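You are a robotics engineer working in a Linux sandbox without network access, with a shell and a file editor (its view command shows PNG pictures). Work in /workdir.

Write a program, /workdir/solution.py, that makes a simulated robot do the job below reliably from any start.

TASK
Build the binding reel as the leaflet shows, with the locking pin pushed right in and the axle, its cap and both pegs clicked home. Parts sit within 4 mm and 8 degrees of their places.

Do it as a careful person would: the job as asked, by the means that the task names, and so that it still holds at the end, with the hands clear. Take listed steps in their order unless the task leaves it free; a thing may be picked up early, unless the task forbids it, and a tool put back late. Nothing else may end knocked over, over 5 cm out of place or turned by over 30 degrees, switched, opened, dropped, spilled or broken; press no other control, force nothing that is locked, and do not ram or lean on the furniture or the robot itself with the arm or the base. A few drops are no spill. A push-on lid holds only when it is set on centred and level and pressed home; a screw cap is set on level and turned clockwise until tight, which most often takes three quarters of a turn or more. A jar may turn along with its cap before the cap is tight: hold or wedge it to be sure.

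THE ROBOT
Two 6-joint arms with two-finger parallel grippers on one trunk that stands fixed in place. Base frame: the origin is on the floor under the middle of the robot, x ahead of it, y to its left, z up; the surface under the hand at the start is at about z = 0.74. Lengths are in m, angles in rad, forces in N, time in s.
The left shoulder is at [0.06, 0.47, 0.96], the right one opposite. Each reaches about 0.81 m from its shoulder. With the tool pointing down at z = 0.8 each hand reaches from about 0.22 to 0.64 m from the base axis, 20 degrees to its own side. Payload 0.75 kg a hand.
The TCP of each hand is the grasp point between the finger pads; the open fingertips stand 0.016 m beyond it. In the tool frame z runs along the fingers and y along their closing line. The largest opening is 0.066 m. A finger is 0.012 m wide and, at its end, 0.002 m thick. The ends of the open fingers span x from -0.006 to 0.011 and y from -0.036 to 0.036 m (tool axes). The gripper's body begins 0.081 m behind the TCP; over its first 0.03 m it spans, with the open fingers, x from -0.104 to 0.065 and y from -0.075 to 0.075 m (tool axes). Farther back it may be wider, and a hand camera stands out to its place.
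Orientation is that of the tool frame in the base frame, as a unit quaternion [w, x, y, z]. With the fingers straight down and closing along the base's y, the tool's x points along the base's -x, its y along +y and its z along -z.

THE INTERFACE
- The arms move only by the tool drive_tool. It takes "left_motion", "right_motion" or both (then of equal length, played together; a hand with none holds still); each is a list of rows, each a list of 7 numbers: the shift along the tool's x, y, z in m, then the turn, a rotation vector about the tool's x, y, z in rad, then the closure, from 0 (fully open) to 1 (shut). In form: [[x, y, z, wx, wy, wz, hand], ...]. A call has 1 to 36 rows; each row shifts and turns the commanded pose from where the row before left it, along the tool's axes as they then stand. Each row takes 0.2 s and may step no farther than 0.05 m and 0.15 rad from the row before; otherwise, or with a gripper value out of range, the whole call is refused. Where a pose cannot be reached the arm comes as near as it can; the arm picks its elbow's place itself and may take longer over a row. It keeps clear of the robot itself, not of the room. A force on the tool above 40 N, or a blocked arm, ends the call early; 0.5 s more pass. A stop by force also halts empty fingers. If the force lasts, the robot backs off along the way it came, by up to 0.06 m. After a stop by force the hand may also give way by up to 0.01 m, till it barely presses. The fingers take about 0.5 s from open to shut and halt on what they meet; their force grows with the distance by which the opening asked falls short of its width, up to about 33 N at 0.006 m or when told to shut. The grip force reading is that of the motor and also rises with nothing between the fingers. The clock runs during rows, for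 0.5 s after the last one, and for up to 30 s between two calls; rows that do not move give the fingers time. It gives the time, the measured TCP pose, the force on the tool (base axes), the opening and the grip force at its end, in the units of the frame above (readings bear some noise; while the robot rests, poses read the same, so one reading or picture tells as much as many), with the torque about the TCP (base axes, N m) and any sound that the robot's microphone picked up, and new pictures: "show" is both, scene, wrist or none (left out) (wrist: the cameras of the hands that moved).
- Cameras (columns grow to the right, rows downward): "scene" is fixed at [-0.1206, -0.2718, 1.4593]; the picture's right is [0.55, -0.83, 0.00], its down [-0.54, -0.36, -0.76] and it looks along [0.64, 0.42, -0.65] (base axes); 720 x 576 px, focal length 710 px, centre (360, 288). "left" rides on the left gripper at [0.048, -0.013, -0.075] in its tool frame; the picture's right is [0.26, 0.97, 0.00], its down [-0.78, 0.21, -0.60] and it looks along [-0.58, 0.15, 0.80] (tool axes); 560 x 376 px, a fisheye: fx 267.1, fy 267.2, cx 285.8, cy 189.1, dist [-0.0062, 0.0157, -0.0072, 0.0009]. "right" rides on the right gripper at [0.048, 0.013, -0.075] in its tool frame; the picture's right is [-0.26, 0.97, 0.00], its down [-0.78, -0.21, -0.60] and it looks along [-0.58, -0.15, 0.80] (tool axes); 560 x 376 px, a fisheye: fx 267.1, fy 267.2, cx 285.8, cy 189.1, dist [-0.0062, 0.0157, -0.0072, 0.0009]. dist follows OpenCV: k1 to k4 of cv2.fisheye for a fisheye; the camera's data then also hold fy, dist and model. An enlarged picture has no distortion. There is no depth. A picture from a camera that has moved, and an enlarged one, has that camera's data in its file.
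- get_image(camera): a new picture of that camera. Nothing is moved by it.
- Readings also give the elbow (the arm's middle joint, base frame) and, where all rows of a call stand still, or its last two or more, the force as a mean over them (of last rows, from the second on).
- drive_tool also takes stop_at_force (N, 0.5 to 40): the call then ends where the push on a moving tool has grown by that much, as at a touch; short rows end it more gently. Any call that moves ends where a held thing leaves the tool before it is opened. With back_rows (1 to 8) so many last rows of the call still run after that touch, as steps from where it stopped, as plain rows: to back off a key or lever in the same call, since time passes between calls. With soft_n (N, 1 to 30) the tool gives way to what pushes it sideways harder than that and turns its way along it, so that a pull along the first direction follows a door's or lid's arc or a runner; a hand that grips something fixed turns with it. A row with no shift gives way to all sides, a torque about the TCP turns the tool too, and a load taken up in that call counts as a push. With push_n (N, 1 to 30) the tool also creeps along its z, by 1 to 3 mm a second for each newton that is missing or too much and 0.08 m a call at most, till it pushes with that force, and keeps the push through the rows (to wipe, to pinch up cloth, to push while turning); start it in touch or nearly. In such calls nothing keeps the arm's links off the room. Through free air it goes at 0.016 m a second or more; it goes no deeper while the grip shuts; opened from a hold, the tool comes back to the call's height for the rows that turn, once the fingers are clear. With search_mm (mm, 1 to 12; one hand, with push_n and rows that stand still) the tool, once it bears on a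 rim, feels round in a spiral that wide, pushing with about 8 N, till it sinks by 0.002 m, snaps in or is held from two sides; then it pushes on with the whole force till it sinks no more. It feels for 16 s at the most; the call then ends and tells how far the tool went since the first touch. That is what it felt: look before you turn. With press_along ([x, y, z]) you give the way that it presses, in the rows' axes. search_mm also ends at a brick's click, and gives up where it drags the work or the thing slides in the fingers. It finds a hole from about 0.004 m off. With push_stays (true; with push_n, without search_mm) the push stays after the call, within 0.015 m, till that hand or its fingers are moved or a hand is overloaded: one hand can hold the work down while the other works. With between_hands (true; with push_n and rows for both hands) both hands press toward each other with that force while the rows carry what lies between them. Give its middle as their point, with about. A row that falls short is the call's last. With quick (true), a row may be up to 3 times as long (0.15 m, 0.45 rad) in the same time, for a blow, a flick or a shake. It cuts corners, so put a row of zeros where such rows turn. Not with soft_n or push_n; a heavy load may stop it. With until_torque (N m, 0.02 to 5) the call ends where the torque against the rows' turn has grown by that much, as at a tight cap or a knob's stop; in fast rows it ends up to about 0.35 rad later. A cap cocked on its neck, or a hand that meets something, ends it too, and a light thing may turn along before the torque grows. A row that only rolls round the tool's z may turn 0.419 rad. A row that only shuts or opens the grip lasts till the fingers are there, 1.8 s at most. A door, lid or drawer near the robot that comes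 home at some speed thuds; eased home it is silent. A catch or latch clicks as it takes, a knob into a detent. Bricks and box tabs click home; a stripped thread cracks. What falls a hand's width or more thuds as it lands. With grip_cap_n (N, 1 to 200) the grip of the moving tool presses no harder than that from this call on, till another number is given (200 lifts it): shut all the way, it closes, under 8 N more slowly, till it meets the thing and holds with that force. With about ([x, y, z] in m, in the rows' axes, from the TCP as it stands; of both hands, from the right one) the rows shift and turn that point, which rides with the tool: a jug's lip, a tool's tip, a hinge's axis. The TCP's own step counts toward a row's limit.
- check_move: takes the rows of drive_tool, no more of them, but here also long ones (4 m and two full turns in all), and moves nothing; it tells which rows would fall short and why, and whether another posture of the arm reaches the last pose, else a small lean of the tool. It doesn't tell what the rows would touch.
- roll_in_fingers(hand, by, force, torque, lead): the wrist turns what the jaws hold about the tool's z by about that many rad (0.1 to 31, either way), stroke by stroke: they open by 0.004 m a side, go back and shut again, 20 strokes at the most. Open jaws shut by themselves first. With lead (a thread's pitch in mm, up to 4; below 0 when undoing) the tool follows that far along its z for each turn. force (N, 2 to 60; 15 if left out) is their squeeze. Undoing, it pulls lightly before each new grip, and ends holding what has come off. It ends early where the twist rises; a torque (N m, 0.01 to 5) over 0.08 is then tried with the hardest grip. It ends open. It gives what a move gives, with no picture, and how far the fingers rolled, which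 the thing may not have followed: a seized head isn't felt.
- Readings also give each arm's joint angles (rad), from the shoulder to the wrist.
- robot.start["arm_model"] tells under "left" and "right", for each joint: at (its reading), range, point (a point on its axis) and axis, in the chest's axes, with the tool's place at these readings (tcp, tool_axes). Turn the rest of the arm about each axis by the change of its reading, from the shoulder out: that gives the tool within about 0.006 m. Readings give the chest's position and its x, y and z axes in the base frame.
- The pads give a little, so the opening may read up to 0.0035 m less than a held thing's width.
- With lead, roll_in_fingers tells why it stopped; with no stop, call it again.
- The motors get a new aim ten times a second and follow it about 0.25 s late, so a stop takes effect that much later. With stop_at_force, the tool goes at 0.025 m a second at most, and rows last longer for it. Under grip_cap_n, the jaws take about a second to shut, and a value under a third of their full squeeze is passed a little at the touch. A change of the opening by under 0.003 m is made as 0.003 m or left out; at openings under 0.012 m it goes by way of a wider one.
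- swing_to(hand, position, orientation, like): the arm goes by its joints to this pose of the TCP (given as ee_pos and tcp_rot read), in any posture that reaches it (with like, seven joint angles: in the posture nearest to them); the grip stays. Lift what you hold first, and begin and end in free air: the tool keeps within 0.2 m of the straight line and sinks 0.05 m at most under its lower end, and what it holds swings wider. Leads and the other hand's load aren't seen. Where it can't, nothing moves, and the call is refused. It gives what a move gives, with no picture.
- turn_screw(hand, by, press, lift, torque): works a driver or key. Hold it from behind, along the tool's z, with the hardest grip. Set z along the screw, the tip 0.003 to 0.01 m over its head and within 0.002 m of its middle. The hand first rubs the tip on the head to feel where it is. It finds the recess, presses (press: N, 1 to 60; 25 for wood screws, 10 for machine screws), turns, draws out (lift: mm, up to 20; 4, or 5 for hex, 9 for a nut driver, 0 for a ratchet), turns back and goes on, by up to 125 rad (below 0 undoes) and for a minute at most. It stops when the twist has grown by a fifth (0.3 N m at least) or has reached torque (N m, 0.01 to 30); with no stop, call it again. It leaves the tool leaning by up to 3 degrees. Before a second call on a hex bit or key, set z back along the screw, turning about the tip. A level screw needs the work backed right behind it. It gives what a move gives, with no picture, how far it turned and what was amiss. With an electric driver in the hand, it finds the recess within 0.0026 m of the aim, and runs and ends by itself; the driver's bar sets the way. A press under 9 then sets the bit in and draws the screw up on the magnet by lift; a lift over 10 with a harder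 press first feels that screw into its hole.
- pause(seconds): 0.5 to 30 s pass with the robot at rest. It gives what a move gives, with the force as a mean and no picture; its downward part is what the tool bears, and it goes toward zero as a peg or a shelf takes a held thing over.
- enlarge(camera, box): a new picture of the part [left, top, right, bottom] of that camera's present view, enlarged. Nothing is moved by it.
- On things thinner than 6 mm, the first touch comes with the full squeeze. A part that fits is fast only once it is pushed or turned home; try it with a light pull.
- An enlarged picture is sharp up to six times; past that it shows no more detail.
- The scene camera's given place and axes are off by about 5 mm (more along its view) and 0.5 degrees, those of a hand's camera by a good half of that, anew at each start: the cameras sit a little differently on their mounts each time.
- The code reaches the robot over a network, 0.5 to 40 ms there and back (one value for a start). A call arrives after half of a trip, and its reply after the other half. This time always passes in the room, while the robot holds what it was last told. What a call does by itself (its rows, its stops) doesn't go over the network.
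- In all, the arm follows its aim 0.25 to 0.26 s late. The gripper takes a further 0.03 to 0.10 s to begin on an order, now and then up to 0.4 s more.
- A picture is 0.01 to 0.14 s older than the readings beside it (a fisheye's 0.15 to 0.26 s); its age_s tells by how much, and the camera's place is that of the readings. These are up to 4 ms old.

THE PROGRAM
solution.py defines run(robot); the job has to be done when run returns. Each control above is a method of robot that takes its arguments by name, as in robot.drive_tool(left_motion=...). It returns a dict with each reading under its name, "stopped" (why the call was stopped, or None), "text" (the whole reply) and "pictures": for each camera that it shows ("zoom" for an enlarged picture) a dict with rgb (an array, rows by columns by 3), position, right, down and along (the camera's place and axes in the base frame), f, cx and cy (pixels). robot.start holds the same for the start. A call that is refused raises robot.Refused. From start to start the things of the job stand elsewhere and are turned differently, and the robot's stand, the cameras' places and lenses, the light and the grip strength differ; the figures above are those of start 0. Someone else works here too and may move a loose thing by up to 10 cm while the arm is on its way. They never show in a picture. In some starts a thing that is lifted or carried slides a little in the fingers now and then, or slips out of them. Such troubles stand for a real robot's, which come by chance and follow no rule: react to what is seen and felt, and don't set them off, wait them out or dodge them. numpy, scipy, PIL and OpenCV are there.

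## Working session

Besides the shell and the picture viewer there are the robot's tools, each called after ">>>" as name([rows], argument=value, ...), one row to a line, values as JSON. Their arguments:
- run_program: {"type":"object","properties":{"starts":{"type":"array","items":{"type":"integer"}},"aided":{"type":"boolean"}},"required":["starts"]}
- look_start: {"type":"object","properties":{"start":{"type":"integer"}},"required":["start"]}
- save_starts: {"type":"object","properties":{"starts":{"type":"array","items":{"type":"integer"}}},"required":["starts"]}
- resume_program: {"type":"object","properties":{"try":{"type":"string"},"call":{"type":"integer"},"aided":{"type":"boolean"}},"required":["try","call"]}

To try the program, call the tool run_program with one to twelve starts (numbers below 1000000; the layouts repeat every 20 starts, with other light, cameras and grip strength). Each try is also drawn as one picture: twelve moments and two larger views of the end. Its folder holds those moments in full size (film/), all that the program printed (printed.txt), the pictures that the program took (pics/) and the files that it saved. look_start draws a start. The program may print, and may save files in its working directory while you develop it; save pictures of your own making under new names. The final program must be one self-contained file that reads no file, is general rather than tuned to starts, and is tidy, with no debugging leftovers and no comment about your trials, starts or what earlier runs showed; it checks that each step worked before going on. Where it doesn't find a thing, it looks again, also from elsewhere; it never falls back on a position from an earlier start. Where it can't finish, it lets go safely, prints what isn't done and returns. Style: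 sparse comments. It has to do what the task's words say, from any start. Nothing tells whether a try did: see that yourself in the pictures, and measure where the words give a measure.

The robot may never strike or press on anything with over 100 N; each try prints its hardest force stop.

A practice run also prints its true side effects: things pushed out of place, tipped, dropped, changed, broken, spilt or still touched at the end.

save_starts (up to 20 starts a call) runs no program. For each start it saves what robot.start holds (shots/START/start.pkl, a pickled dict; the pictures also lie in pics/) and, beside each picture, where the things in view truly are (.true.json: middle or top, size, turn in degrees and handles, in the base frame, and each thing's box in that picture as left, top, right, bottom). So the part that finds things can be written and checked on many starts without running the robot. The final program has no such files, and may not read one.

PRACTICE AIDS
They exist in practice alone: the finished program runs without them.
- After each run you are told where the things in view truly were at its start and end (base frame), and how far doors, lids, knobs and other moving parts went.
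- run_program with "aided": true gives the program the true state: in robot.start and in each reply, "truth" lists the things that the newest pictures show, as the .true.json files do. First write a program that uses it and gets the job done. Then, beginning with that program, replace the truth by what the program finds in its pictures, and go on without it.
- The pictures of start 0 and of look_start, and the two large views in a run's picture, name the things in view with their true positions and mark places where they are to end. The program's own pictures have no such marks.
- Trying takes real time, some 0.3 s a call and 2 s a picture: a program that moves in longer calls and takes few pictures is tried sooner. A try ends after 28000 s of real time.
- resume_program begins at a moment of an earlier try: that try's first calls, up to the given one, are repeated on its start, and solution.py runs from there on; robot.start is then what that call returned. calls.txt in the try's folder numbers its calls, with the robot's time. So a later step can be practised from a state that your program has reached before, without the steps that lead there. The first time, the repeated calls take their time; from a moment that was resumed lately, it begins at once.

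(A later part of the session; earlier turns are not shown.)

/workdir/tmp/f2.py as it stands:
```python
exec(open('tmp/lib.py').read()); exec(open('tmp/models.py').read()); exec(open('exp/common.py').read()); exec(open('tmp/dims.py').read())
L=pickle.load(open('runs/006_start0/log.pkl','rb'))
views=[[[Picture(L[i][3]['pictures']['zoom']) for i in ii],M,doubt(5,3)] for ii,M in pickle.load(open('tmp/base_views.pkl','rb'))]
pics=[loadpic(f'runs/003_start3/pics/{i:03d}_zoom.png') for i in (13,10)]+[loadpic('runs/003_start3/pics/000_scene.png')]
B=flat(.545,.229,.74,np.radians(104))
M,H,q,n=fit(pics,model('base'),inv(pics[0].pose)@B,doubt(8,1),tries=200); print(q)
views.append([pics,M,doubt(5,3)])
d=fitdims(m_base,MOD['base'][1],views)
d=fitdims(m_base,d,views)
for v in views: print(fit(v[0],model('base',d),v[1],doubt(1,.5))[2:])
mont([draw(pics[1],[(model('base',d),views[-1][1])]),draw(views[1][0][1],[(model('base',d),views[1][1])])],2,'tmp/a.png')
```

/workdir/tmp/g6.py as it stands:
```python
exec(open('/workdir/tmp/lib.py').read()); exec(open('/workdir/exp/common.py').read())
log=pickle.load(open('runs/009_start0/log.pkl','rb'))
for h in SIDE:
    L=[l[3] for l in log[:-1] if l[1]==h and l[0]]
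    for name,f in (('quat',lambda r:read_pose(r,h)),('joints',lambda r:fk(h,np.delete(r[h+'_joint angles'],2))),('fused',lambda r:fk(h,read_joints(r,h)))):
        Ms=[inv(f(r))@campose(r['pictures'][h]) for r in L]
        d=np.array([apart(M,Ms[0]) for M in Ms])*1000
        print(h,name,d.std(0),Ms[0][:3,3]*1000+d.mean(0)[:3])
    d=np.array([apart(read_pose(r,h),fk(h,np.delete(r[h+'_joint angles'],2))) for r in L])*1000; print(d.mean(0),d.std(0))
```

```bash
cd /workdir; cat src/plan.py src/parts.py
```

```text
ROBOT = "left", "right", "left arm", "right arm"
STAND = [Shape().block((0, 0.165), span(y, 0.15), (0.7, 0.845), BLACK) for y in (-0.6, -0.3, 0, 0.3, 0.6)] \
    + [Shape().rod((0.8, 0.98), 0.1, BLACK, centre=shoulder(hand)[:2]) for hand in SIDE]


class Room:
    """How freely one hand, with what it holds, can be placed among the other things."""

    def __init__(self, world, hand, gap=None, skip=(), load=None):
        self.world, self.hand = world, hand
        bodies = world.bodies()
        held = [name for name in bodies if world.parent.get(name) == hand]
        gap = world.gap[hand] if gap is None else gap
        self.points = np.vstack([hand_shape(2 * round(gap * 500)).skin] + ([] if load is None else [load])
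                                + [at(world.local[name], SHAPES[name].skin) for name in held if name not in skip])
        self.things = [(shape, inv(T), at(T, shape.middle)) for name, (shape, T) in bodies.items()
                       if name not in (hand, hand + " arm", *held, *skip)]
        self.things += [(shape, np.eye(4), shape.middle) for shape in STAND]
        trays = [world.pose(name)[0, 3] for name in ("red tray", "green tray") if name in world.local]
        self.leaflet = np.mean(trays or [0.39]) + 0.18

    def clearance(self, q, far=0.03, behind=np.inf):
        T, joints, _ = chain(self.hand, q + self.world.offsets[self.hand])
        points = at(T @ self.world.local[self.hand], self.points[self.points[:, 2] < behind])
        forearm = np.linspace(joints[2], joints[3], 8)
        before = np.maximum(self.leaflet + 0.4 * (points[:, 2] - TABLE) - points[:, 0], points[:, 2] - 1.02)
        least = min(far, points[:, 2].min() - TABLE, np.maximum(before, np.abs(points[:, 1] - 0.2) - 0.3).min())
        for shape, back, middle in self.things:
            near = points[((points - middle) ** 2).sum(1) < (shape.radius + least) ** 2]
            if len(near) and least > 0:
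                least = min(least, shape.clearance(at(back, near), least).min())
            if np.linalg.norm(forearm - middle, axis=1).min() < shape.radius + 0.08:
                least = min(least, shape.clearance(at(back, forearm), 0.08).min() - 0.045)
        return least

    def ease(self, T):
        """From 0 at the arm's limits to 1 well within them; None out of reach."""
        q = self.world.joints_for(self.hand, T, 0.004)
        if q is None:
            return None, -1.0
        true = q + self.world.offsets[self.hand]
        stretch = UPPER + FORE - np.linalg.norm(chain(self.hand, true)[1][3] - shoulder(self.hand))
        return q, min(stretch / 0.06, (true - LOW).min() / 0.5, (HIGH - true).min() / 0.5, 1.0)

    def rate(self, poses, wanted=0.012):
        """How good a run of poses is: above 0 if all are within reach and touch nothing."""
        joints, ease = zip(*map(self.ease, poses))
        if min(ease) < 0:
            return -1.0
        free = min(self.clearance(q, wanted) for q in joints) / wanted
        return np.sqrt(min(ease) * free) if free > 0 else free / 10

    def route(self, goal):
        """Joint angles that lead to the goal, in an arc round what stands in the way; None if there is no way."""
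        start, t, rng = self.world.q[self.hand], np.linspace(0, 1, 21)[1:, None], np.random.default_rng(0)
        wanted = np.minimum(np.minimum(self.clearance(start) * 0.7 + t * 0.1,
                                       self.clearance(goal) * 0.7 + (1 - t) * 0.1), 0.025)[:, 0]
        up, order = -np.eye(6)[1], rng.permutation(len(t) - 1)
        arcs = [(lift * up, lift * up, late) for lift, late in ((0, 0), (0.15, 0), (0.3, 0), (0.3, 0.2), (0.5, 0.2))]
        arcs += [(*(rng.uniform(0, 0.7, (2, 1)) * up + rng.normal(size=(2, 6)) * wide), rng.uniform(0, 0.6))
                 for wide in np.linspace(0.05, 0.5, 150)]
        for leave, arrive, late in arcs:
            path = (start + np.clip((t - 0.5) * (1 + late) + 0.5, 0, 1) * (goal - start)
                    + np.abs(np.sin(np.pi * t)) ** 0.8 * (leave + t * (arrive - leave)))
            true = path[:-1] + self.world.offsets[self.hand]
            if (true > LOW).all() and (true < HIGH).all() and all(self.clearance(path[i]) >= wanted[i] for i in order):
                return list(path)
        return None


def grasps(point, straight, toward, closing, tilts, depth):
    """Tool poses that pinch `point` that deep behind the fingertips, at each tilt and either way round."""
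    return [aim(point, np.cos(t) * straight + np.sin(t) * toward, k * closing) @ pose(Z * depth - TIP)
            for t in np.radians(tilts) for k in (1, -1)]


ANY_SPIN = np.radians(np.arange(-180, 180, 10))
# In the part's frame: how it is taken, its width there, and by what angles it may be turned about its z.
Hold = namedtuple("Hold", "grasps width spins")
HOLDS = {
    "post": Hold(grasps((0, 0, 0.07), -Z, Y, X, (15, 25, 35), 0.01), 0.024, [0]),
    "pin": Hold(grasps((0, 0, 0.042), X, -Z, Y, (28, 35), 0.004), 0.008, ANY_SPIN),
    "axle": Hold(grasps((0, 0, 0.064), X, -Z, Y, (0, 15, 30), 0.008), 0.01, ANY_SPIN),
    "spacer": Hold(grasps((0, 0, 0), X, -Z, Y, (0, 20, 40), 0.003), 0.026, ANY_SPIN),
    "plain disc": Hold(grasps((-0.033, 0, 0), X, Y, Z, (0,), 0), 0.008, ANY_SPIN),
    "roll": Hold(grasps((-0.025, 0, 0), X, Y, Z, (0,), 0), 0.032, ANY_SPIN),
    "crank disc": Hold(grasps((-0.041, 0, 0), X, Y, Z, (0,), 0), 0.008, ANY_SPIN),
    "cap": Hold(grasps((0, 0, 0.01), X, -Z, Y, (0, 20, 40), 0.003), 0.027, ANY_SPIN),
    "first peg": Hold(grasps((0, 0, 0.033), -Z, X, Y, (25, 40), 0.006), 0.014, ANY_SPIN),
    "second peg": Hold(grasps((0, 0, 0.033), -Z, X, Y, (25, 40), 0.006), 0.014, ANY_SPIN),
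    "bar": Hold(grasps((-0.028, 0, 0.007), -Z, X, Y, (25, 33, 40), 0.003), 0.022, [0, np.pi]),
}
OWNER = {"red tray": "left", "green tray": "right"}
# How far short of their seats the fingers must let go of parts, and how far from the axle wheels are pushed.
SHORT = {"pin": 0.035, "roll": 0.02}
WHEELS = {"spacer": 0.011, "plain disc": 0.014, "roll": 0.019, "crank disc": 0.014}


def best(options):
    """The (score, choice) pair with the highest score."""
    return max(options, key=lambda pair: pair[0])


def standoff(name, grasp):
    """How far back from a grasp the fingertips are well clear of the part."""
    return max(TIP[2] - at(inv(grasp), SHAPES[name].corners)[:, 2].min() + 0.025, 0.045)


def plan_place(world, hand, name, grasp):
    """The best turn of a part about its axis for putting it in with this grasp: (score, place on the base)."""
    hold, part = HOLDS[name], PARTS[name]
    room = Room(world, hand, hold.width + 0.008, skip=(name, *ROBOT))
    places = [part.place @ spun(spin) for spin in hold.spins]
    return best((room.rate([world.pose("base") @ place @ along(d) @ grasp
                            for d in (SHORT.get(name, 0), part.stroke + 0.02)], 0.02), place) for place in places)


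def plan_pick(world, name):
    """The hand and grasp that suit both taking a part and putting it in: (score, (hand, grasp))."""
    hold, options = HOLDS[name], []
    for hand in SIDE:
        room = Room(world, hand, hold.width + 0.016, skip=(name, *ROBOT))
        for grasp in hold.grasps:
            poses = [(world.pose(name) @ spun(spin) @ grasp, spun(spin) @ grasp) for spin in hold.spins]
            score, chosen = best((room.rate([T, T @ along(-0.04), raised(T, 0.05)], 0.008) * (2 - T[2, 2]) / 3, G)
                                 for T, G in poses)
            if score > 0:
                score *= max(plan_place(world, hand, name, grasp)[0], 0.01)
            options.append((score * (1.3 if hand == OWNER[PARTS[name].tray] else 1), (hand, chosen)))
    return best(options)


def leanings(point, way, leans):
    """Tool poses with the fingertips on a point, leaning from that way by these angles, to all sides."""
    return [(lean, aim(point, way, (0.6, 0.8, 0.01)) @ spun(turn) @ pose(R=rot(X * lean)) @ spun(roll) @ pose(-TIP))
            for lean in leans for turn in np.linspace(0, 2 * np.pi, 12 if lean else 1, endpoint=False)
            for roll in np.arange(8) * np.pi / 4]


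def in_view(world, hand, T, target):
    """From 0 to 1, how near the middle of the hand's picture the target lies."""
    return np.clip(unit(at(inv(T @ world.local[hand + " camera"]), target))[2] / 0.8, 0, 1)


def plan_push(world, name, seat):
    """The hand, and its pose in the part's frame, for pushing a part to its seat: (score, (hand, pose))."""
    top, options = SHAPES[name].solids[0 if name == "crank disc" else -1].points[:, 2].max(), []
    points = [(0, 0, top)] if name not in WHEELS else spatial(WHEELS[name] * 1j ** np.arange(1, 4), top)
    for hand in SIDE:
        room = Room(world, hand, 0, skip=(name, *ROBOT))
        for point in points:
            for lean, G in leanings(point, -Z, (0, 0.3, 0.55, 0.8)):
                score = room.rate([seat @ along(d) @ G for d in (0, 0.03 + SHORT.get(name, 0))])
                options.append((score * np.cos(lean) ** 2 * (1 - 0.5 * abs(G[2, 1])), (hand, G)))
    return best(options)


def plan_hold_down(world, hand, target):
    """The pose of shut fingertips on the deck that keeps clear of the work at the target: (score, pose)."""
    room, B, options = Room(world, hand, 0, skip=["base"]), world.pose("base"), []
    for x, y in ((0.1, 0.055), (0.1, -0.055), (0.05, 0.055), (0.05, -0.04), (-0.01, 0.06), (-0.1, -0.055)):
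        for lean, T in leanings(at(B, (x, y, DECK)), -Z, (0, 0.3, 0.55)):
            q, ease = room.ease(T)
            if ease > 0:
                free = room.clearance(q, 0.04, -0.015) / 0.04
                options.append((ease ** 0.3 * free * np.cos(lean) * (3 + in_view(world, hand, T, target)), T))
    return best(options or [(-1, None)])


def plan_view(world, hand, target, distance, shapes, want=None, keep=0.025):
    """The way to where a hand's camera best sees these things near the target point, or None.

    `want` rates the line of sight.
    """
    room, bodies, mount, options = Room(world, hand), world.bodies(), world.local[hand + " camera"], []
    gaze = rot(Y * 0.2)
    for rise in np.radians([12, 25, 40, 55, 70, 88]):
        for turn in np.linspace(0, 2 * np.pi, int(20 * np.cos(rise)) + 1, endpoint=False):
            sight = rot(Z * turn) @ rot(Y * rise) @ X
            for far in (distance, 1.3 * distance, 1.7 * distance):
                poses = [aim(target - far * sight, sight, np.cross(Z, sight)) @ spun(roll) @ pose(R=gaze)
                         @ pose(-mount[:3, 3]) for roll in np.arange(-3, 3) * np.pi / 3]
                score, q = best((ease - 0.05 * np.abs(q - world.q[hand]).sum(), q) if ease > 0 else (-9, q)
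                                for q, ease in map(room.ease, poses))
                if score > -9:
                    options.append(((want(sight) if want else 1) * distance / far * np.clip(score + 0.8, 0.1, 1), q))
    chosen = 0, None
    for score, q in sorted(options, key=lambda pair: -pair[0]):
        if score <= chosen[0]:
            break
        if room.clearance(q, keep + 0.001) > keep:
            eye = (world.tool(hand, q) @ mount)[:3, 3]
            shown = min(share_in_sight(bodies, name, eye, target, (hand, hand + " arm")) for name in shapes)
            if score * shown > chosen[0] and (path := room.route(q)):
                chosen = score * shown, path
    return chosen[1]


def share_in_sight(bodies, name, eye, target, skip):
    """How much of a thing's edges near the target the other things leave in sight."""
    shape, T = bodies[name]
    points = at(T, shape.edges(at(inv(T), eye), 0.004)[0])
    points = points[np.argsort(np.linalg.norm(points - target, axis=1))[:120]]
    depth, free = np.linalg.norm(points - eye, axis=1), np.ones(len(points), bool)
    for other, (shape, T) in bodies.items():
        if other != name and other not in skip:
            free &= shape.first_hit(at(inv(T), eye), unit(points - eye) @ T[:3, :3])[0] > depth - 0.002
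    return free.mean()


TABLE, TRAY, DECK = 0.74, 0.748, 0.022
SOCKET = np.array([-0.08, 0.022, DECK])
PEG_HOLES = np.array([[-0.05, -0.062, DECK], [0.002, -0.062, DECK]])
PIN_HEIGHT, AXLE_HEIGHT = 0.015, 0.1
TIP = np.array([0.0037, 0.0, 0.0164])


def span(middle, half):
    return middle - half, middle + half


def base_shape():
    x, y, _ = SOCKET
    s = Shape().box(span(0, 0.13), span(0, 0.085), (0.002, DECK), WALNUT, foot=0.4)
    s.box(span(x, 0.0237), span(y, 0.0317), (DECK, 0.0517), WALNUT, foot=0.3, sides=0.6)
    s.frame(span(x, 0.0124), span(y, 0.0205), 0.0517, hole=True)
    for k in (1, -1):
        s.bore((x, y + k * 0.0317, DECK + PIN_HEIGHT), Y, 0.005, 0.4)
    for hole in PEG_HOLES:
        s.bore(hole, Z, 0.0042)
    return s


def post_shape():
    s = Shape().box(span(0, 0.0119), span(0, 0.0199), (0, 0.12), WOOD)
    return s.bore((0.0122, 0, AXLE_HEIGHT), X, 0.013).bore((0.0122, 0, AXLE_HEIGHT), X, 0.0054, 0.6)


def wheel(radius, half, colour, bevel, mouth):
    s = Shape().rod(span(0, half), radius, colour, (bevel, bevel))
    return s.bore(Z * half, Z, mouth).bore(-Z * half, Z, mouth)


def peg_shape():
    s = Shape().rod((0.012, 0.042), 0.007, WOOD).rod((0, 0.012), 0.004, WOOD, (0.0015, 0), (1, 0))
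    return s.rod((0.042, 0.056), 0.004, WOOD, (0, 0.0015), (0, 1))


def bar_shape():
    s = Shape().box(span(0, 0.0379), span(0, 0.0108), (0, 0.0119), WALNUT, foot=0.5)
    return s.bore((0.026, 0, 0.0119), Z, 0.0046).bore((-0.026, 0, 0.0119), Z, 0.0046)


def tray_shape(colour, cradles):
    s = Shape(0.0008).block(span(0, 0.145), span(0, 0.12), (0, 0.008), colour)
    for k in (1, -1):
        s.block(span(k * 0.1475, 0.0025), span(0, 0.125), (0, 0.009), WOOD)
        s.block(span(0, 0.15), span(k * 0.1225, 0.0025), (0, 0.009), WOOD)
    for x, y, dx, dy, top in np.array(cradles) / 1000:
        s.block(span(x, dx), span(y, dy), (0.008, top), WOOD)
    s.frame(span(0, 0.15), span(0, 0.125), 0.009, 0.5).frame(span(0, 0.15), span(0, 0.125), 0, 0.3)
    return s.frame(span(0, 0.145), span(0, 0.12), 0.009)


def crank_shape():
    return wheel(0.055, 0.004, YELLOW, 0.0015, 0.007).block(span(0.036, 0.008), span(0, 0.008), (0.004, 0.03), WOOD)


SHAPES = {
    # The cradles' blocks: middle, half size and top, in mm.
    "red tray": tray_shape(PINK, [
        (85, 70, 29, 21, 28), (100, -20, 10, 10, 24), (100, -80, 10, 10, 24), (-96, 75, 7, 12, 13),
        (-33, 68.5, 4, 2.5, 17), (-33, 81.5, 4, 2.5, 17), (-54.5, -4, 4, 4, 26), (-35.5, -4, 4, 4, 26),
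        (-54.5, -70, 4, 4, 26), (-35.5, -70, 4, 4, 26)]),
    "green tray": tray_shape(GREEN, [
        (-70, 52, 16, 7, 13), (-70, 52, 6, 14, 13.5), (-70, -29, 16, 8, 13.5), (-70, -30, 6, 16, 13.5),
        (75, 81, 20, 10, 30), (75, 81, 30, 4, 14), (75, 14, 15, 22, 23), (75, 14, 26, 15, 14),
        (75, -54, 20, 10, 30), (75, -54, 30, 4, 14)]),
    "base": base_shape(),
    "post": post_shape(),
    "pin": Shape().rod((0, 0.066), 0.004, BRASS, (0.0015, 0), (1, 0)).rod((0.066, 0.086), 0.009, RED, (0, 0.002)),
    "axle": Shape().rod((0, 0.104), 0.005, ANY, (0.0015, 0.0015)).rod((0.016, 0.0205), 0.008, ANY),
    "spacer": wheel(0.013, 0.008, BLACK, 0.0008, 0.007),
    "plain disc": wheel(0.055, 0.004, TEAL, 0.0015, 0.007),
    "roll": wheel(0.0377, 0.016, RED, 0, 0.013),
    "crank disc": crank_shape(),
    "cap": Shape().rod((0, 0.018), 0.0137, RED, (0.001, 0.001)).rod((0.018, 0.02), 0.0075, RED, ends=(0, 0.5))
                  .bore((0, 0, 0), Z, 0.0067),
    "first peg": peg_shape(),
    "second peg": peg_shape(),
    "bar": bar_shape(),
}
KNUCKLE = ((-21, -30), (20, -30), (25, -35), (27.5, -42), (26.5, -49), (21, -56), (18, -81), (-21, -81), (-27, -44))


@lru_cache(256)
def hand_shape(gap_mm):
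    s = Shape()
    for k in (1, -1):
        def spot(x, y, z):
            return TIP[0] + x / 1000, k * (gap_mm / 2 + y + 0.1 * (16.4 - z)) / 1000, z / 1000
        s.hull([spot(x, y, 16.4) for x in (-4.8, 4.8) for y in (0.2, 1.2)]
               + [spot(x, y, -30) for x, y in ((-21, 0.2), (19.7, 0.2), (-15, 17.6), (14, 17.6))], BLACK)
        s.hull([spot(x * narrow, y, z) for x, z in KNUCKLE for y, narrow in ((0.2, 1), (19, 0.72))], BLACK)
        s.path([spot(-21.6, 0, -30), spot(-5, 0, 16.4), spot(5, 0, 16.4), spot(20, 0, -30)])
        s.path([spot(4.4, 0, -30), spot(-1.35, 0, -1.25), spot(-11.6, 0, -30)], hole=True)
    s.block(span(0, 0.033), span(0, 0.076), (-0.11, -0.081), BLACK)
    s.block((0.033, 0.065), span(0, 0.036), (-0.105, -0.07), BLACK)
    s.block((-0.113, -0.033), span(0, 0.026), (-0.147, -0.085), BLACK)
    return s.block(span(0, 0.033), span(0, 0.033), (-0.225, -0.11), BLACK)


def arm_shape(hand, q):
    root, _, elbow, wrist = chain(hand, q)[1][:4]
    return Shape().beam(root, elbow, 0.045).beam(elbow, wrist, 0.035)


def lying(x, y, z, heading):
    """A round part with its z level at that heading and its x pointing down."""
    return flat(x, y, z, np.radians(heading)) @ pose(R=rot(Y * np.pi / 2))


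def on_axle(height):
    return lying(SOCKET[0] + 0.012 + height, SOCKET[1], DECK + AXLE_HEIGHT, 0)


# Each part goes in along its -z: where it waits, its place on the base, and how far from that it first engages.
Part = namedtuple("Part", "tray cradle host place stroke")
PARTS = {
    "post": Part("red tray", flat(0.085, 0.07, 0.008, -np.pi / 2), "base", pose(SOCKET), 0.03),
    "pin": Part("red tray", lying(-0.019, 0.075, 0.017, 180), "base",
                lying(SOCKET[0], SOCKET[1] + 0.034, DECK + PIN_HEIGHT, -90), 0.066),
    "axle": Part("red tray", lying(-0.045, 0.024, 0.025, -90), "post", on_axle(-0.016), 0.016),
    "spacer": Part("green tray", lying(-0.07, 0.052, 0.021, -90), "axle", on_axle(0.0125), 0.0835),
    "plain disc": Part("green tray", lying(0.075, 0.081, 0.063, -90), "axle", on_axle(0.0245), 0.0675),
    "roll": Part("green tray", lying(0.075, 0.014, 0.046, -90), "axle", on_axle(0.0445), 0.0595),
    "crank disc": Part("green tray", lying(0.075, -0.054, 0.063, -90), "axle", on_axle(0.0645), 0.0275),
    "cap": Part("green tray", lying(-0.07, -0.02, 0.022, -90), "axle", on_axle(0.074), 0.014),
    "first peg": Part("red tray", pose((0.1, -0.02, 0.008)), "base", pose(PEG_HOLES[0] - 0.012 * Z), 0.012),
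    "second peg": Part("red tray", pose((0.1, -0.08, 0.008)), "base", pose(PEG_HOLES[1] - 0.012 * Z), 0.012),
    "bar": Part("red tray", None, "base", pose(PEG_HOLES.mean(0) + 0.03 * Z), 0.014),
}
```

```bash
cd /workdir; cat src/world.py src/arm.py src/eyes.py src/colours.py
```

```text
class World:
    """Kalman filter over a tree of frames (hands, cameras, things) and the offsets of the arms' joints."""

    WOBBLE = doubt(0.8, 0.25)

    def __init__(self, start):
        self.q = {hand: read_joints(start, hand) for hand in SIDE}
        self.gap = {hand: start[hand + "_finger_gap"] for hand in SIDE}
        self.offsets = {hand: np.zeros(6) for hand in SIDE}
        self.local, self.parent, self.slot, self.clicks = {}, {}, {}, 0
        self.P = np.zeros((0, 0))
        for hand in SIDE:
            self.reset(hand + " joints", np.diag([0.018, 0.015, 0.015, 0.035, 0.04, 0.06]) ** 2)
            self.put(hand, None, np.eye(4), self.WOBBLE)

    def reset(self, name, cov):
        if name not in self.slot:
            self.slot[name] = slice(len(self.P), len(self.P) + 6)
            self.P = np.pad(self.P, (0, 6))
        i = self.slot[name]
        self.P[i] = self.P[:, i] = 0
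        self.P[i, i] = cov

    def put(self, name, parent, T, cov):
        self.local[name], self.parent[name] = T, parent
        self.reset(name, cov)

    def loosen(self, name, cov):
        self.P[self.slot[name], self.slot[name]] += cov

    def play(self, name):
        """The covariance of a small move that a thing can make unnoticed, where it now is."""
        parent, T = self.parent[name], self.local[name]
        if parent in SIDE:
            return carried(doubt((1.2, 0.15, 1.2), (0.5, 2.5, 0.5)), inv(T) @ pose(TIP))
        if parent is None:
            return doubt((1.5, 1.5, 0.02), (0.02, 0.02, 0.6))
        if parent != PARTS[name].host:
            return carried(doubt((1.5, 1.5, 0.3), (0.7, 0.7, 2)), pose(R=T[:3, :3].T))
        if name == "post":
            return carried(doubt(0.2, (0.6, 1.2, 0.4)), along(PIN_HEIGHT))
        return doubt((0.2, 0.2, 0.2 if name == "axle" else 1.5), (0.7, 0.7, 0.1))

    def shake(self, *names):
        for name in names:
            self.loosen(name, self.play(name))

    def read(self, reply):
        """Take in new readings. What the joint offsets don't explain of a hand's place changes as it moves."""
        self.clicks += "snap" in reply["text"] or "click" in reply["text"]
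        for hand in SIDE:
            q, i = read_joints(reply, hand), self.slot[hand]
            keep = np.exp(-max(np.linalg.norm(q - self.q[hand]) - 0.003, 0) / 0.8)
            self.P[i] *= keep
            self.P[:, i] *= keep
            self.loosen(hand, (1 - keep ** 2) * self.WOBBLE)
            self.local[hand] = stepped(np.eye(4), keep * step_of(np.eye(4), self.local[hand]))
            self.q[hand], self.gap[hand] = q, reply[hand + "_finger_gap"]

    def tool(self, hand, q):
        return fk(hand, q + self.offsets[hand]) @ self.local[hand]

    def joints_for(self, hand, T, margin=0.0):
        q = ik(hand, T @ inv(self.local[hand]), margin)
        return None if q is None else q - self.offsets[hand]

    def pose(self, name):
        if name in SIDE:
            return self.tool(name, self.q[name])
        return np.eye(4) if name is None else self.pose(self.parent[name]) @ self.local[name]

    def bodies(self):
        found = {name: (shape, self.pose(name)) for name, shape in SHAPES.items() if name in self.local}
        for hand in SIDE:
            found[hand] = hand_shape(round(self.gap[hand] * 1000)), self.pose(hand)
            found[hand + " arm"] = arm_shape(hand, self.q[hand] + self.offsets[hand]), np.eye(4)
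        return found

    def slope(self, name):
        """How the frame shifts and turns, in its own axes, with each of the filter's states."""
        if name is None:
            return np.zeros((6, len(self.P)))
        J = adjoint(inv(self.local[name])) @ self.slope(self.parent[name])
        J[:, self.slot[name]] = np.eye(6)
        if name in SIDE:
            back = np.kron(np.eye(2), self.pose(name)[:3, :3].T)
            J[:, self.slot[name + " joints"]] = back @ jacobian(name, self.q[name] + self.offsets[name])
        return J

    def relation(self, a, b):
        M = inv(self.pose(a)) @ self.pose(b)
        return M, self.slope(b) - adjoint(inv(M)) @ self.slope(a)

    def between(self, a, b):
        """The pose of b in the frame of a, and its covariance in the axes of b."""
        M, J = self.relation(a, b)
        return M, J @ self.P @ J.T

    def attach(self, name, parent):
        (M, J), i = self.relation(parent, name), self.slot[name]
        self.P[i] = J @ self.P
        self.P[:, i] = self.P @ J.T
        self.local[name], self.parent[name] = M, parent

    def observe(self, a, b, seen):
        local, offsets, x = dict(self.local), dict(self.offsets), np.zeros(len(self.P))
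        soften = np.linalg.inv(np.eye(6) + seen.info @ doubt(0.08, 0.06))
        info, pull = soften @ seen.info, soften @ seen.pull
        for _ in range(3):
            M, J = self.relation(a, b)
            gain = self.P @ J.T @ np.linalg.inv(np.eye(6) + info @ J @ self.P @ J.T)
            x = gain @ (pull + info @ (J @ x - step_of(seen.pose, M)))
            self.local = {name: stepped(T, x[self.slot[name]]) for name, T in local.items()}
            self.offsets = {hand: offsets[hand] + x[self.slot[hand + " joints"]] for hand in SIDE}
        self.P -= gain @ info @ J @ self.P
        self.P = (self.P + self.P.T) / 2


OPENING = 0.066
# For each joint: N m/rad, and in rad the lag by friction, the lag at rest and the least step that it makes.
STIFFNESS = np.array([64, 200, 170, 52, 90, 6.0])
SLACK = np.array([2.5, 13, 5, 3, 4.5, 4]) / 1000
SAG = np.array([0, -8, 0, 0, -4, 0]) / 1000
JUMP = np.array([2.5, 2.5, 2.5, 5, 5, 6]) / 1000


class Trouble(Exception):
    pass


class Arm:
    """Drives one arm by its joints and makes up for their friction and give."""

    def __init__(self, robot, world, hand):
        self.robot, self.world, self.hand = robot, world, hand
        self.aim, self.closure = self.q.copy(), 0.0

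    @property
    def q(self):
        return self.world.q[self.hand]

    @property
    def pose(self):
        return self.world.pose(self.hand)

    @property
    def gap(self):
        return self.world.gap[self.hand]

    def joints(self, T):
        q = self.world.joints_for(self.hand, T)
        if q is None:
            raise Trouble(f"the {self.hand} hand can't reach that far")
        return q

    def drive(self, aims=(), rest=0, pace=1.0, **options):
        rows, last = [], self.aim
        for goal in aims:
            reach = np.abs(jacobian(self.hand, last)[:3] * (goal - last)).sum() / 0.05 + np.abs(goal - last).sum() / 0.15
            path = [fk(self.hand, q) for q in np.linspace(last, goal, int(3 * reach / pace) + 2)]
            begin = path[0]
            for T, after in zip(path[1:], path[2:] + [None]):
                d = None if after is None else step_of(begin, after) / pace
                if d is None or np.linalg.norm(d[:3]) > 0.045 or np.linalg.norm(d[3:]) > 0.14:
                    rows.append([*map(float, step_of(begin, T)), self.closure])
                    begin = T
            last = goal
        rows += [[0.0] * 6 + [self.closure]] * rest
        self.aim = last.copy()
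        for i in range(0, len(rows), 36):
            reply = self.robot.drive_tool(**{self.hand + "_motion": rows[i:i + 36]}, **options)
            self.world.read(reply)
            if "out of reach" in reply["text"]:
                self.aim = self.q + SAG
                raise Trouble(f"the {self.hand} arm fell short")
            if reply["stopped"]:
                self.aim = self.q.copy()
                break
        return reply

    def follow(self, path, pace=1.0):
        """Move through free air along these joint angles."""
        way = np.clip((path[-1] - [self.q, *path][max(len(path) - 4, 0)]) / 0.01, -1, 1)
        lags = [SAG + SLACK * np.clip((b - a) / 0.005, -1, 1) for a, b in zip([self.q, *path], path)]
        reply = self.drive(np.add(path, lags), 1, pace)
        if reply["stopped"]:
            raise Trouble(f"the {self.hand} arm was stopped: {reply['stopped']}")
        # The robot's own aim is not told, so the lag that shows corrects what is believed of it.
        excess = self.aim - self.q - lags[-1]
        self.aim -= np.where(np.abs(way) == 1, excess - np.clip(excess / 2, -0.003, 0.003), 0)

    def line(self, T, pace=0.5):
        start = self.pose
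        d = apart(T, start)
        n = int(max(np.linalg.norm(d[:3]) / 0.02, np.linalg.norm(d[3:]) / 0.1)) + 1
        self.follow([self.joints(nudged(start, d * i / n)) for i in range(1, n + 1)], pace)

    def trim(self, T, point, within, loose=None, tries=10):
        """Bring a point of the tool to where it is at pose T, moving only joints whose least step helps."""
        if np.linalg.norm(apart(T, self.pose) * (1, 1, 1, 0.1, 0.1, 0.1)) > 0.008:
            self.line(T, 0.3)
        weight = np.diag([1, 1, 1, 0.04, 0.04, 0.04])
        if loose is not None:
            weight[:3, :3] -= 0.7 * np.outer(loose, loose)
        boost = np.zeros(6)
        for _ in range(tries):
            error = weight @ apart(T @ pose(point), self.pose @ pose(point))
            if np.linalg.norm(error) < within:
                break
            J = jacobian(self.hand, self.q + self.world.offsets[self.hand])
            J[:3] += np.cross(J[3:].T, self.pose[:3, :3] @ point).T
            J = weight @ J
            best = np.inf, None
            for chosen in (np.arange(1, 64)[:, None] >> np.arange(6) & 1) > 0:
                step = np.zeros(6)
                step[chosen] = np.linalg.lstsq(np.vstack([J[:, chosen], 0.01 * np.eye(6)[chosen][:, chosen]]),
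                                               np.r_[error, np.zeros(chosen.sum())], None)[0]
                step = np.sign(step) * np.maximum(np.abs(step), JUMP)
                cost = ((error - J @ step) ** 2).sum() + ((J * JUMP * 0.6 * chosen) ** 2).sum()
                best = min(best, (cost, step), key=lambda pair: pair[0])
            step, before = best[1], self.q
            way = np.sign(step)
            resting = self.q + SAG + np.clip(self.aim - self.q - SAG, -0.5 * SLACK, 0.5 * SLACK)
            self.drive([np.where(way, self.q + step + SAG + way * SLACK + boost * (boost * way > 0), resting)], 1)
            boost = np.where(way * (self.q - before) < 0.4 * np.abs(step), boost * (boost * way > 0) + way * 0.002, 0)
        return np.linalg.norm(weight @ apart(T @ pose(point), self.pose @ pose(point)))

    def give(self, force, point=(0, 0, 0), torque=(0, 0, 0)):
        """How far the joints' aims must lead for the tool to exert this force and torque."""
        torque = torque + np.cross(self.pose[:3, :3] @ point, force)
        return jacobian(self.hand, self.q + self.world.offsets[self.hand]).T @ np.r_[force, torque] / STIFFNESS

    def press(self, steps, point, pace=0.15, **options):
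        """Go through (pose, force) steps, bearing with that force at a point of the tool."""
        aims, last = [], self.q
        for T, force in steps:
            q = self.joints(T)
            aims.append(q + SAG + SLACK * np.clip((q - last) / 0.003, -1, 1) + self.give(force, point))
            last = q
        return self.drive(aims, 1, pace, **options)

    def relax(self):
        return self.drive([self.q + SAG], 1)

    def grip(self, gap):
        self.closure = float(np.clip(1 - gap / OPENING, 0, 1))
        return self.drive(rest=3)


def white_of(rgb):
    """The camera's colour cast, from the pixels that are nearly grey."""
    rgb = np.asarray(rgb, float)[::3, ::3, :3].reshape(-1, 3)
    value = rgb.max(1)
    white = np.median(rgb[(value - rgb.min(1) < 0.2 * value) & (value > 90) & (value < 245)], 0)
    return white / white.mean()


class Eyes:
    """Takes pictures and tells the world's filter where the things in them are."""

    def __init__(self, robot, world):
        self.robot, self.world, self.lens, self.white = robot, world, {}, {}
        for camera, data in robot.start["pictures"].items():
            self.white[camera] = white_of(data["rgb"])
            pic = self.lens[camera] = Picture(data, self.white[camera])
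            if camera in SIDE:
                mount = inv(read_pose(robot.start, camera)) @ pic.pose
                world.put(camera + " camera", camera, mount, doubt((3, 3, 5), 0.35))
            else:
                world.put("scene camera", None, pic.pose, doubt((4, 4, 7), 0.4))

    def shoot(self, camera, spots=()):
        """The whole view, and an enlarged picture of each ball (centre, radius) that is in it."""
        self.world.read(self.robot.pause(seconds=0.5))
        lens, view = self.lens[camera], inv(self.world.pose(camera + " camera"))
        shots = [self.robot.get_image(camera=camera)["pictures"][camera]]
        for centre, radius in spots:
            c = at(view, centre)
            px, half = lens.project(c), max(radius / np.linalg.norm(c) * lens.f[0], 45)
            if c[2] > 0 and lens.shows(px, 10) and half < 190:
                px = np.clip(px, half, np.maximum(lens.size - half, half))
                box = np.clip(np.r_[px - half, px + half], 0, np.tile(lens.size, 2))
                shots.append(self.robot.enlarge(camera=camera, box=[int(b) for b in box])["pictures"]["zoom"])
        return [Picture(data, self.white[camera]) for data in shots]

    def match(self, camera, pics, name, looser=0):
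        view = inv(self.world.pose(camera + " camera"))
        bodies = {other: (shape, view @ T) for other, (shape, T) in self.world.bodies().items()}
        M, cov = self.world.between(camera + " camera", name)
        shape = bodies.pop(name)[0]
        return fit(pics, shape, M, 2 * cov + doubt(0.5, 0.2) + looser, list(bodies.values()))

    def measure(self, camera, pics, name):
        """Refine where a thing is; tells whether it was seen. A poor match is tried again with more leeway."""
        seen, leeway = self.match(camera, pics, name), 0
        if seen is None or seen.support < 40 * seen.share:
            return False
        for wider in (3, 8):
            if seen.share < 0.72 - 0.02 * wider:
                play = wider ** 2 * (self.world.play(name) if name in SHAPES else doubt(1.5, 0.2))
                other = self.match(camera, pics, name, play)
                if other and other.share > max(seen.share + 0.13, 0.6) and other.support > 1.15 * seen.support:
                    seen, leeway = other, play
        good = seen.share > (0.58 if name == "base" else 0.48) and seen.support > 25
        if good:
            self.world.loosen(name if name in SHAPES else name + " camera", leeway)
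            self.world.observe(camera + " camera", name, seen)
        return good

    def look(self, camera, names, spots=()):
        pics = self.shoot(camera, spots)
        return {name for name in names if self.measure(camera, pics, name)}

    def calibrate(self, hand):
        """Find how the hand's camera sits from the outlines of its open fingers."""
        return self.look(hand, [hand], [(at(self.world.pose(hand), (0.004, 0, 0)), 0.055)])


# Hue range in degrees and least saturation; steel mirrors its surroundings and has no colour.
ANY, WOOD, WALNUT, TEAL, YELLOW, RED, BRASS, GREEN, PINK, BLACK = range(10)
COLOURS = {WOOD: (24, 42, 0.25), WALNUT: (5, 36, 0.1), TEAL: (150, 195, 0.2), YELLOW: (38, 58, 0.45),
           RED: (-14, 13, 0.5), BRASS: (20, 62, 0.35), GREEN: (80, 145, 0.13), PINK: (-20, 12, 0.22)}


def looks_like(rgb, colour):
    """From 0 to 1, how well each pixel has that colour."""
    hsv = cv2.cvtColor(np.clip(rgb, 0, None).astype(np.float32) / 255, cv2.COLOR_RGB2HSV)
    hue, sat, value = (hsv[..., 0] + 60) % 360 - 60, hsv[..., 1], hsv[..., 2]
    if colour == BLACK:
        return np.clip((0.5 - value) / 0.1, 0, 1) * np.clip((0.09 - sat * value) / 0.04, 0, 1)
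    low, high, least = COLOURS[colour]
    return np.clip(np.minimum(hue - low, high - hue) / 5 + 1, 0, 1) * np.clip((sat - least) / 0.08 + 1, 0, 1)
```

```bash
cd /workdir; cat exp/dev.py exp/g6.py exp/f2.py; ls runs/029_start29 runs/029_start29/film; tail -20 runs/029_start29/trace.txt | cut -c1-220; cat tmp/v.py
```

```text
import pickle, time, os
np.set_printoptions(suppress=True, precision=2, linewidth=200)
say, TRACE = print, open("trace.txt", "w", buffering=1)
def print(*a, **k): say(*a, **k, file=TRACE)
T0 = time.time()
MM = np.array([1e3] * 3 + [57.3] * 3)
TRUE = {"reel base": "base", "reel post": "post", "locking pin": "pin", "binding roll": "roll", "guide bar": "bar",
        "reel axle": "axle", "axle cap": "cap", "guide peg": "peg", "green parts tray": "green tray", "red parts tray": "red tray"}


class Spy:
    """Development wrapper: counts calls and keeps replies."""
    def __init__(self, robot, n=0):
        self.r, self.n, self.start, self.Refused, self.truth, self.log = robot, n, robot.start, robot.Refused, {}, []
        self.note(robot.start)

    def note(self, reply):
        for t in reply.get("truth") or []:
            self.truth[TRUE.get(t["name"], t["name"])] = dict(t, n=self.n)
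        if "t" in reply:
            self.last = reply

    def __getattr__(self, name):
        if name.startswith("__"): raise AttributeError(name)
        def call(**kw):
            self.n += 1
            reply = getattr(self.r, name)(**kw)
            self.note(reply)
            self.log.append((self.n, name, kw, {k: v for k, v in reply.items() if k != "pictures"}))
            odd = [l for l in reply["text"].split("\n") if not l.startswith(("t:", "left_e", "right_e", "left_mean", "right_mean", "left_tcp", "right_tcp", "left_con", "right_con", "left_mom", "right_mom", "left_fin", "right_fin", "left_grip_f", "right_grip_f", "left_joint", "right_joint", "chest", "left joints", "right joints", "stops so far"))] if "t" in reply else []
            if odd: print("   #%d" % self.n, name, odd, reply["stopped"] or "")
            return reply
        return call

    def __getstate__(self):
        return {}


def true_flat(spy, name):
    t = spy.truth[name]
    yaw = np.radians(t["yaw"])
    if "tray" in name: yaw = wrap(2 * (yaw + np.pi / 2)) / 2
    return flat(t["centre"][0], t["centre"][1], TABLE, yaw)


def overlay(pic, items, others=()):
    im = np.ascontiguousarray(np.clip(pic.rgb, 0, 255).astype(np.uint8)[..., ::-1])
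    for k, (shape, M) in enumerate(items):
        e = visible_edges(pic, shape, M, [o for j, o in enumerate(items) if j != k] + list(others), 4.0)
        if len(e["p"]):
            o, s = edge_peaks(pic, e, 3, 1)
            for p, oo, ss in zip(e["px"], o[:, 0], s[:, 0]):
                x, y = np.round(p).astype(int)
                im[y:y + 2, x:x + 2] = (0, 255, 0) if abs(oo) < 1.5 and ss > .15 else (255, 0, 255)
    return im


_match, _look, _shoot = Eyes.match, Eyes.look, Eyes.shoot
def match(self, camera, pics, name, *a, **k):
    M = self.world.between(camera + " camera", name)[0]
    f = _match(self, camera, pics, name, *a, **k)
    d = step_of(M, f.pose) * MM if f else 0
    self.notes.append(f"{name} {f.share:.2f}/{f.support:.0f} {np.linalg.norm(d[:3]):.1f}mm {np.linalg.norm(d[3:]):.1f}d" if f else name + " -")
    return f
def shoot(self, camera, *a, **k):
    self.notes = []
    self.pics = _shoot(self, camera, *a, **k)
    os.makedirs("looks", exist_ok=True)
    pickle.dump((camera, self.world.__dict__, [dict(p.__dict__, rgb=p.rgb.astype(np.float16), tone=None) for p in self.pics]), open("looks/%04d.pkl" % self.robot.n, "wb"))
    return self.pics
def look(self, camera, *a, **k):
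    seen = _look(self, camera, *a, **k)
    print(f" #{self.robot.n} {camera[0]}:", "; ".join(self.notes))
    pickle.dump(self.world.__dict__, open("looks/%04d.after" % self.robot.n, "wb"))
    return seen
Eyes.match, Eyes.look, Eyes.shoot = match, look, shoot


def checkpoint(job, tag, f=None):
    plain = lambda o: {k: v for k, v in o.__dict__.items() if k not in ("robot", "world", "eyes", "arms", "pics", "lens", "job", "arm", "shape", "part")}
    job.kept = plain(f) if f else None
    pickle.dump((job.robot.n, job.world.__dict__, plain(job), plain(job.eyes), {k: v.__dict__ for k, v in job.eyes.lens.items()},
                 {h: plain(a) for h, a in job.arms.items()}), open(f"ck_{tag}.pkl", "wb"))
    print(f"== {tag} call {job.robot.n} t {job.robot.last['t']} real {time.time() - T0:.0f} cpu {time.process_time():.0f}")


def restore(robot, path):
    n, w, j, e, lens, arms = pickle.load(open("/workdir/runs/" + path, "rb"))
    spy = Spy(robot, n)
    def make(cls, d, **k):
        o = cls.__new__(cls); o.__dict__.update(d, **k); return o
    world = make(World, w); world.__dict__.setdefault('clicks', 0)
    return make(Job, j, robot=spy, world=world, eyes=make(Eyes, e, robot=spy, world=world, lens={k: make(Picture, v) for k, v in lens.items()}),
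                arms={h: make(Arm, d, robot=spy, world=world) for h, d in arms.items()})


def cheat(job):
    w, spy = job.world, job.robot
    spy.get_image(camera="scene")
    rng = np.random.default_rng(1)
    if "red tray" not in spy.truth:
        t = spy.truth["post"]; yaw = np.radians(t["yaw"] + 96)
        spy.truth["red tray"] = dict(centre=np.array(t["centre"]) - rot(Z * yaw) @ [.085, .07, 0], yaw=t["yaw"] + 6)
    for n in ("base", "red tray", "green tray"):
        w.put(n, None, true_flat(spy, n) @ flat(*rng.normal(size=2) * .004, 0, rng.normal() * .02), ON_TABLE)
    for n, p in PARTS.items():
        T = p.cradle if p.cradle is not None else inv(true_flat(spy, p.tray)) @ true_flat(spy, "bar") @ along(.008)
        w.put(n, p.tray, T, carried(doubt((1.5, 1.5, .5), (1, 1, 4)), pose(R=T[:3, :3].T)))


def _search(self, name):
    print("SEARCH", name)
    self.park("left"); self.robot.get_image(camera="scene"); self.robot.get_image(camera="left")
    self.world.put(name, None, true_flat(self.robot, name), ON_TABLE)
if not hasattr(Job, "search"): Job.search = _search


def tell(job, name):
    spy = job.robot
    spy.get_image(camera="scene")
    t = spy.truth["peg" if "peg" in name else name]
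    print("  truth", name, spy.n - t["n"], (np.array(t["centre"]) - at(job.world.pose(name), SHAPES[name].middle)) * 1000, t["yaw"], t["tilt"], "base", apart(true_flat(spy, "base"), job.world.pose("base"))[[0, 1, 5]] * MM[[0, 1, 5]])


def truly(job, name):
    spy = job.robot; B = true_flat(spy, "base")
    t = spy.truth.get("peg" if "peg" in name else name)
    if t: print("  TRUE", name, "age", spy.n - t["n"], (at(inv(B), t["centre"]) - at(PARTS[name].place, SHAPES[name].middle)) * 1000, "tilt", t["tilt"], "base", spy.truth["base"]["centre"], spy.truth["base"]["yaw"])


def run(robot):
    job = restore(robot, "028_start29/ck_clicked.pkl"); w = job.world
    a = job.arms["right"]; a.relax(); a.line(raised(a.pose, .04))
    a = job.arms["left"]; a.relax(); a.grip(.02); job.assume("axle", 0); a.line(a.pose @ along(-.05))
    w.put("post", "base", PARTS["post"].place, 2 * w.play("post")); job.assume("pin", 0)
    job.look_at("left", "axle")
    for name in list(PARTS)[3:]:
        job.mount(name); truly(job, name)
        checkpoint(job, name[:3])
    for h in SIDE: job.park(h)
    job.robot.get_image(camera="scene")
    for name in PARTS: truly(job, name)


def run(robot):
    job = Job(Spy(robot)); cheat(job)
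    for h in SIDE: job.eyes.calibrate(h)
    job.inspect("left", "red tray", 0.33, ["base"])
    job.inspect("right", "green tray", 0.33, ["base"])
    job.park("right")
    job.inspect("left", "base", 0.3, ["red tray", "green tray"])
    checkpoint(job, "seen")
    job.slide_base()
    checkpoint(job, "towed")
    job.robot.get_image(camera="scene")
    print("true base off", apart(true_flat(job.robot, "base"), job.world.pose("base")) * MM)
runs/029_start29:
calls.txt
ck_pla.pkl
ck_rol.pkl
ck_spa.pkl
film
film.png
looks
pics
printed.txt
solution.py
trace.txt

runs/029_start29/film:
00_383s.png
01_403s.png
02_463s.png
03_466s.png
04_478s.png
05_533s.png
06_537s.png
07_570s.png
08_601s.png
09_610s.png
10_639s.png
11_661s.png
 #496 r: post 0.94/27 0.2mm 0.2d; axle 0.83/156 0.8mm 0.0d; roll 0.61/263 0.7mm 0.3d; roll 0.60/262 0.7mm 0.7d
  miss [-0.91  0.39  2.4 ] [ 0.27 -0.11  0.43] ['left', 'scene', 'right']
  trim 0.5632692393315536
  press 57.5 0.5 off [-1.3  -0.71 55.86] F [-3.03 -3.09  3.26] 
  press 51.5 1.5 off [-2.32 -1.87 45.54] F [-3.04 -2.78  3.66] 
 #502 r: post 0.86/47 1.0mm 0.5d; axle 0.85/102 0.4mm 0.5d; roll 0.58/260 0.2mm 0.2d; roll 0.58/260 0.2mm 0.2d
  engaged [-2.04 -0.83 45.45]
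  press 40.4 1.5 off [-1.8  -0.74 34.76] F [-1.94 -2.58  2.96] 
  press 29.8 1.5 off [-1.86 -0.42 23.91] F [-3.66 -3.43  3.65] 
  press 20.0 1.5 off [-1.69 -0.57 14.82] F [-2.14 -2.05  4.57] 
 #511 r: post 0.57/99 3.9mm 0.7d; post 0.55/98 2.4mm 1.4d; axle 0.59/61 2.8mm 1.0d; axle 0.58/61 2.7mm 0.9d; roll 0.71/275 2.0mm 0.7d
 #514 s: post 0.78/275 2.4mm 1.0d; axle 0.80/72 0.6mm 0.8d; roll 0.76/386 0.5mm 0.6d
  proud 16.55051996890048 [ 0.2   0.15 16.55 -0.21  0.56  0.  ] ['right', 'scene'] False
  TRUE roll age 0 [18.5 -0.  -2. ] tilt 91 base [0.393, 0.188, 0.766] 180.0
== rol call 514 t 639.0 real 513 cpu 28
fetch crank disc right 0.54 [ 0.34 -0.01 -0.94]
 #520 r: green tray 0.59/291 3.0mm 0.5d; green tray 0.62/301 3.3mm 0.6d; crank disc 0.73/559 1.5mm 0.1d
  trim 0.5583928102719984
  gap 0.0076 off [ 0.57  0.62 -0.39 -0.42 -0.12 -0.01]
   #527 drive_tool ['stopped in row 6 (right hand): the held thing left the tool; the commanded pose is now the measured one'] stopped in row 6 (right hand): the held thing left the tool; the commanded pose is now the me
# usage: v.py run size look[:pic] ...   overlays of the estimates after each look -> tmp/a.png
exec(open('/workdir/tmp/lib.py').read())
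def mk(cls,d): o=cls.__new__(cls); o.__dict__.update(d); return o
def load_look(run,n,after=True):
    d=glob.glob(f'/workdir/runs/{run}*')[0]+'/looks/%04d'%n
    cam,w,pics=pickle.load(open(d+'.pkl','rb'))
    if after and os.path.exists(d+'.after'): w=pickle.load(open(d+'.after','rb'))
    out=[]
    for p in pics:
        p=mk(Picture,p); p.rgb=p.rgb.astype(np.float32); p.tone=np.log(p.rgb+25); out.append(p)
    return cam,mk(World,w),out
def shown(cam,W,pic,raw=False,hands=False):
    if raw: return np.clip(pic.rgb,0,255).astype(np.uint8)[...,::-1].copy()
    V=inv(W.pose(cam+' camera')); B={n:(s,V@T) for n,(s,T) in W.bodies().items()}
    return draw(pic,[v for n,v in B.items() if 'arm' not in n and (hands or n not in SIDE)],others=[v for n,v in B.items() if 'arm' in n or (n in SIDE and not hands)])
if __name__=='__main__':
    run,size=sys.argv[1],int(sys.argv[2]); ims=[]
    for a in sys.argv[3:]:
        raw='r' in a; hands='h' in a; before='b' in a; a=a.strip('rhb'); n,_,i=a.partition(':')
        cam,W,pics=load_look(run,int(n),not before)
        for k in ([int(i)] if i else range(len(pics))):
            k=min(k,len(pics)-1); im=shown(cam,W,pics[k],raw,hands)
            if not raw and size<500:
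                r=shown(cam,W,pics[k],True); m=cv2.dilate((im!=r).any(2).astype(np.uint8),np.ones((2,2)))>0
                g=(im[...,1]==255)&(im[...,0]==0); g=cv2.dilate(g.astype(np.uint8),np.ones((2,2)))>0
                r[m]=(255,0,255); r[g]=(0,255,0); im=r
            cv2.putText(im,f'{n} {cam}',(5,25),0,.8,(255,255,0),2); ims.append(im)
    mont(ims,1400//size,'/workdir/tmp/a.png',size)
```

```bash
cd /workdir; rm -f tmp/a.png; python3 tmp/v.py 029 700 520:0r 520:1 ; cp runs/029_start29/film/11_661s.png tmp/b.png; tail -8 runs/029_start29/calls.txt | cut -c1-300
```

```text
520 652.4 s enlarge
521 654.7 s drive_tool
522 655.6 s drive_tool
523 656.6 s drive_tool
524 657.5 s drive_tool
525 658.5 s drive_tool
526 659.8 s drive_tool
527 661.4 s drive_tool
```

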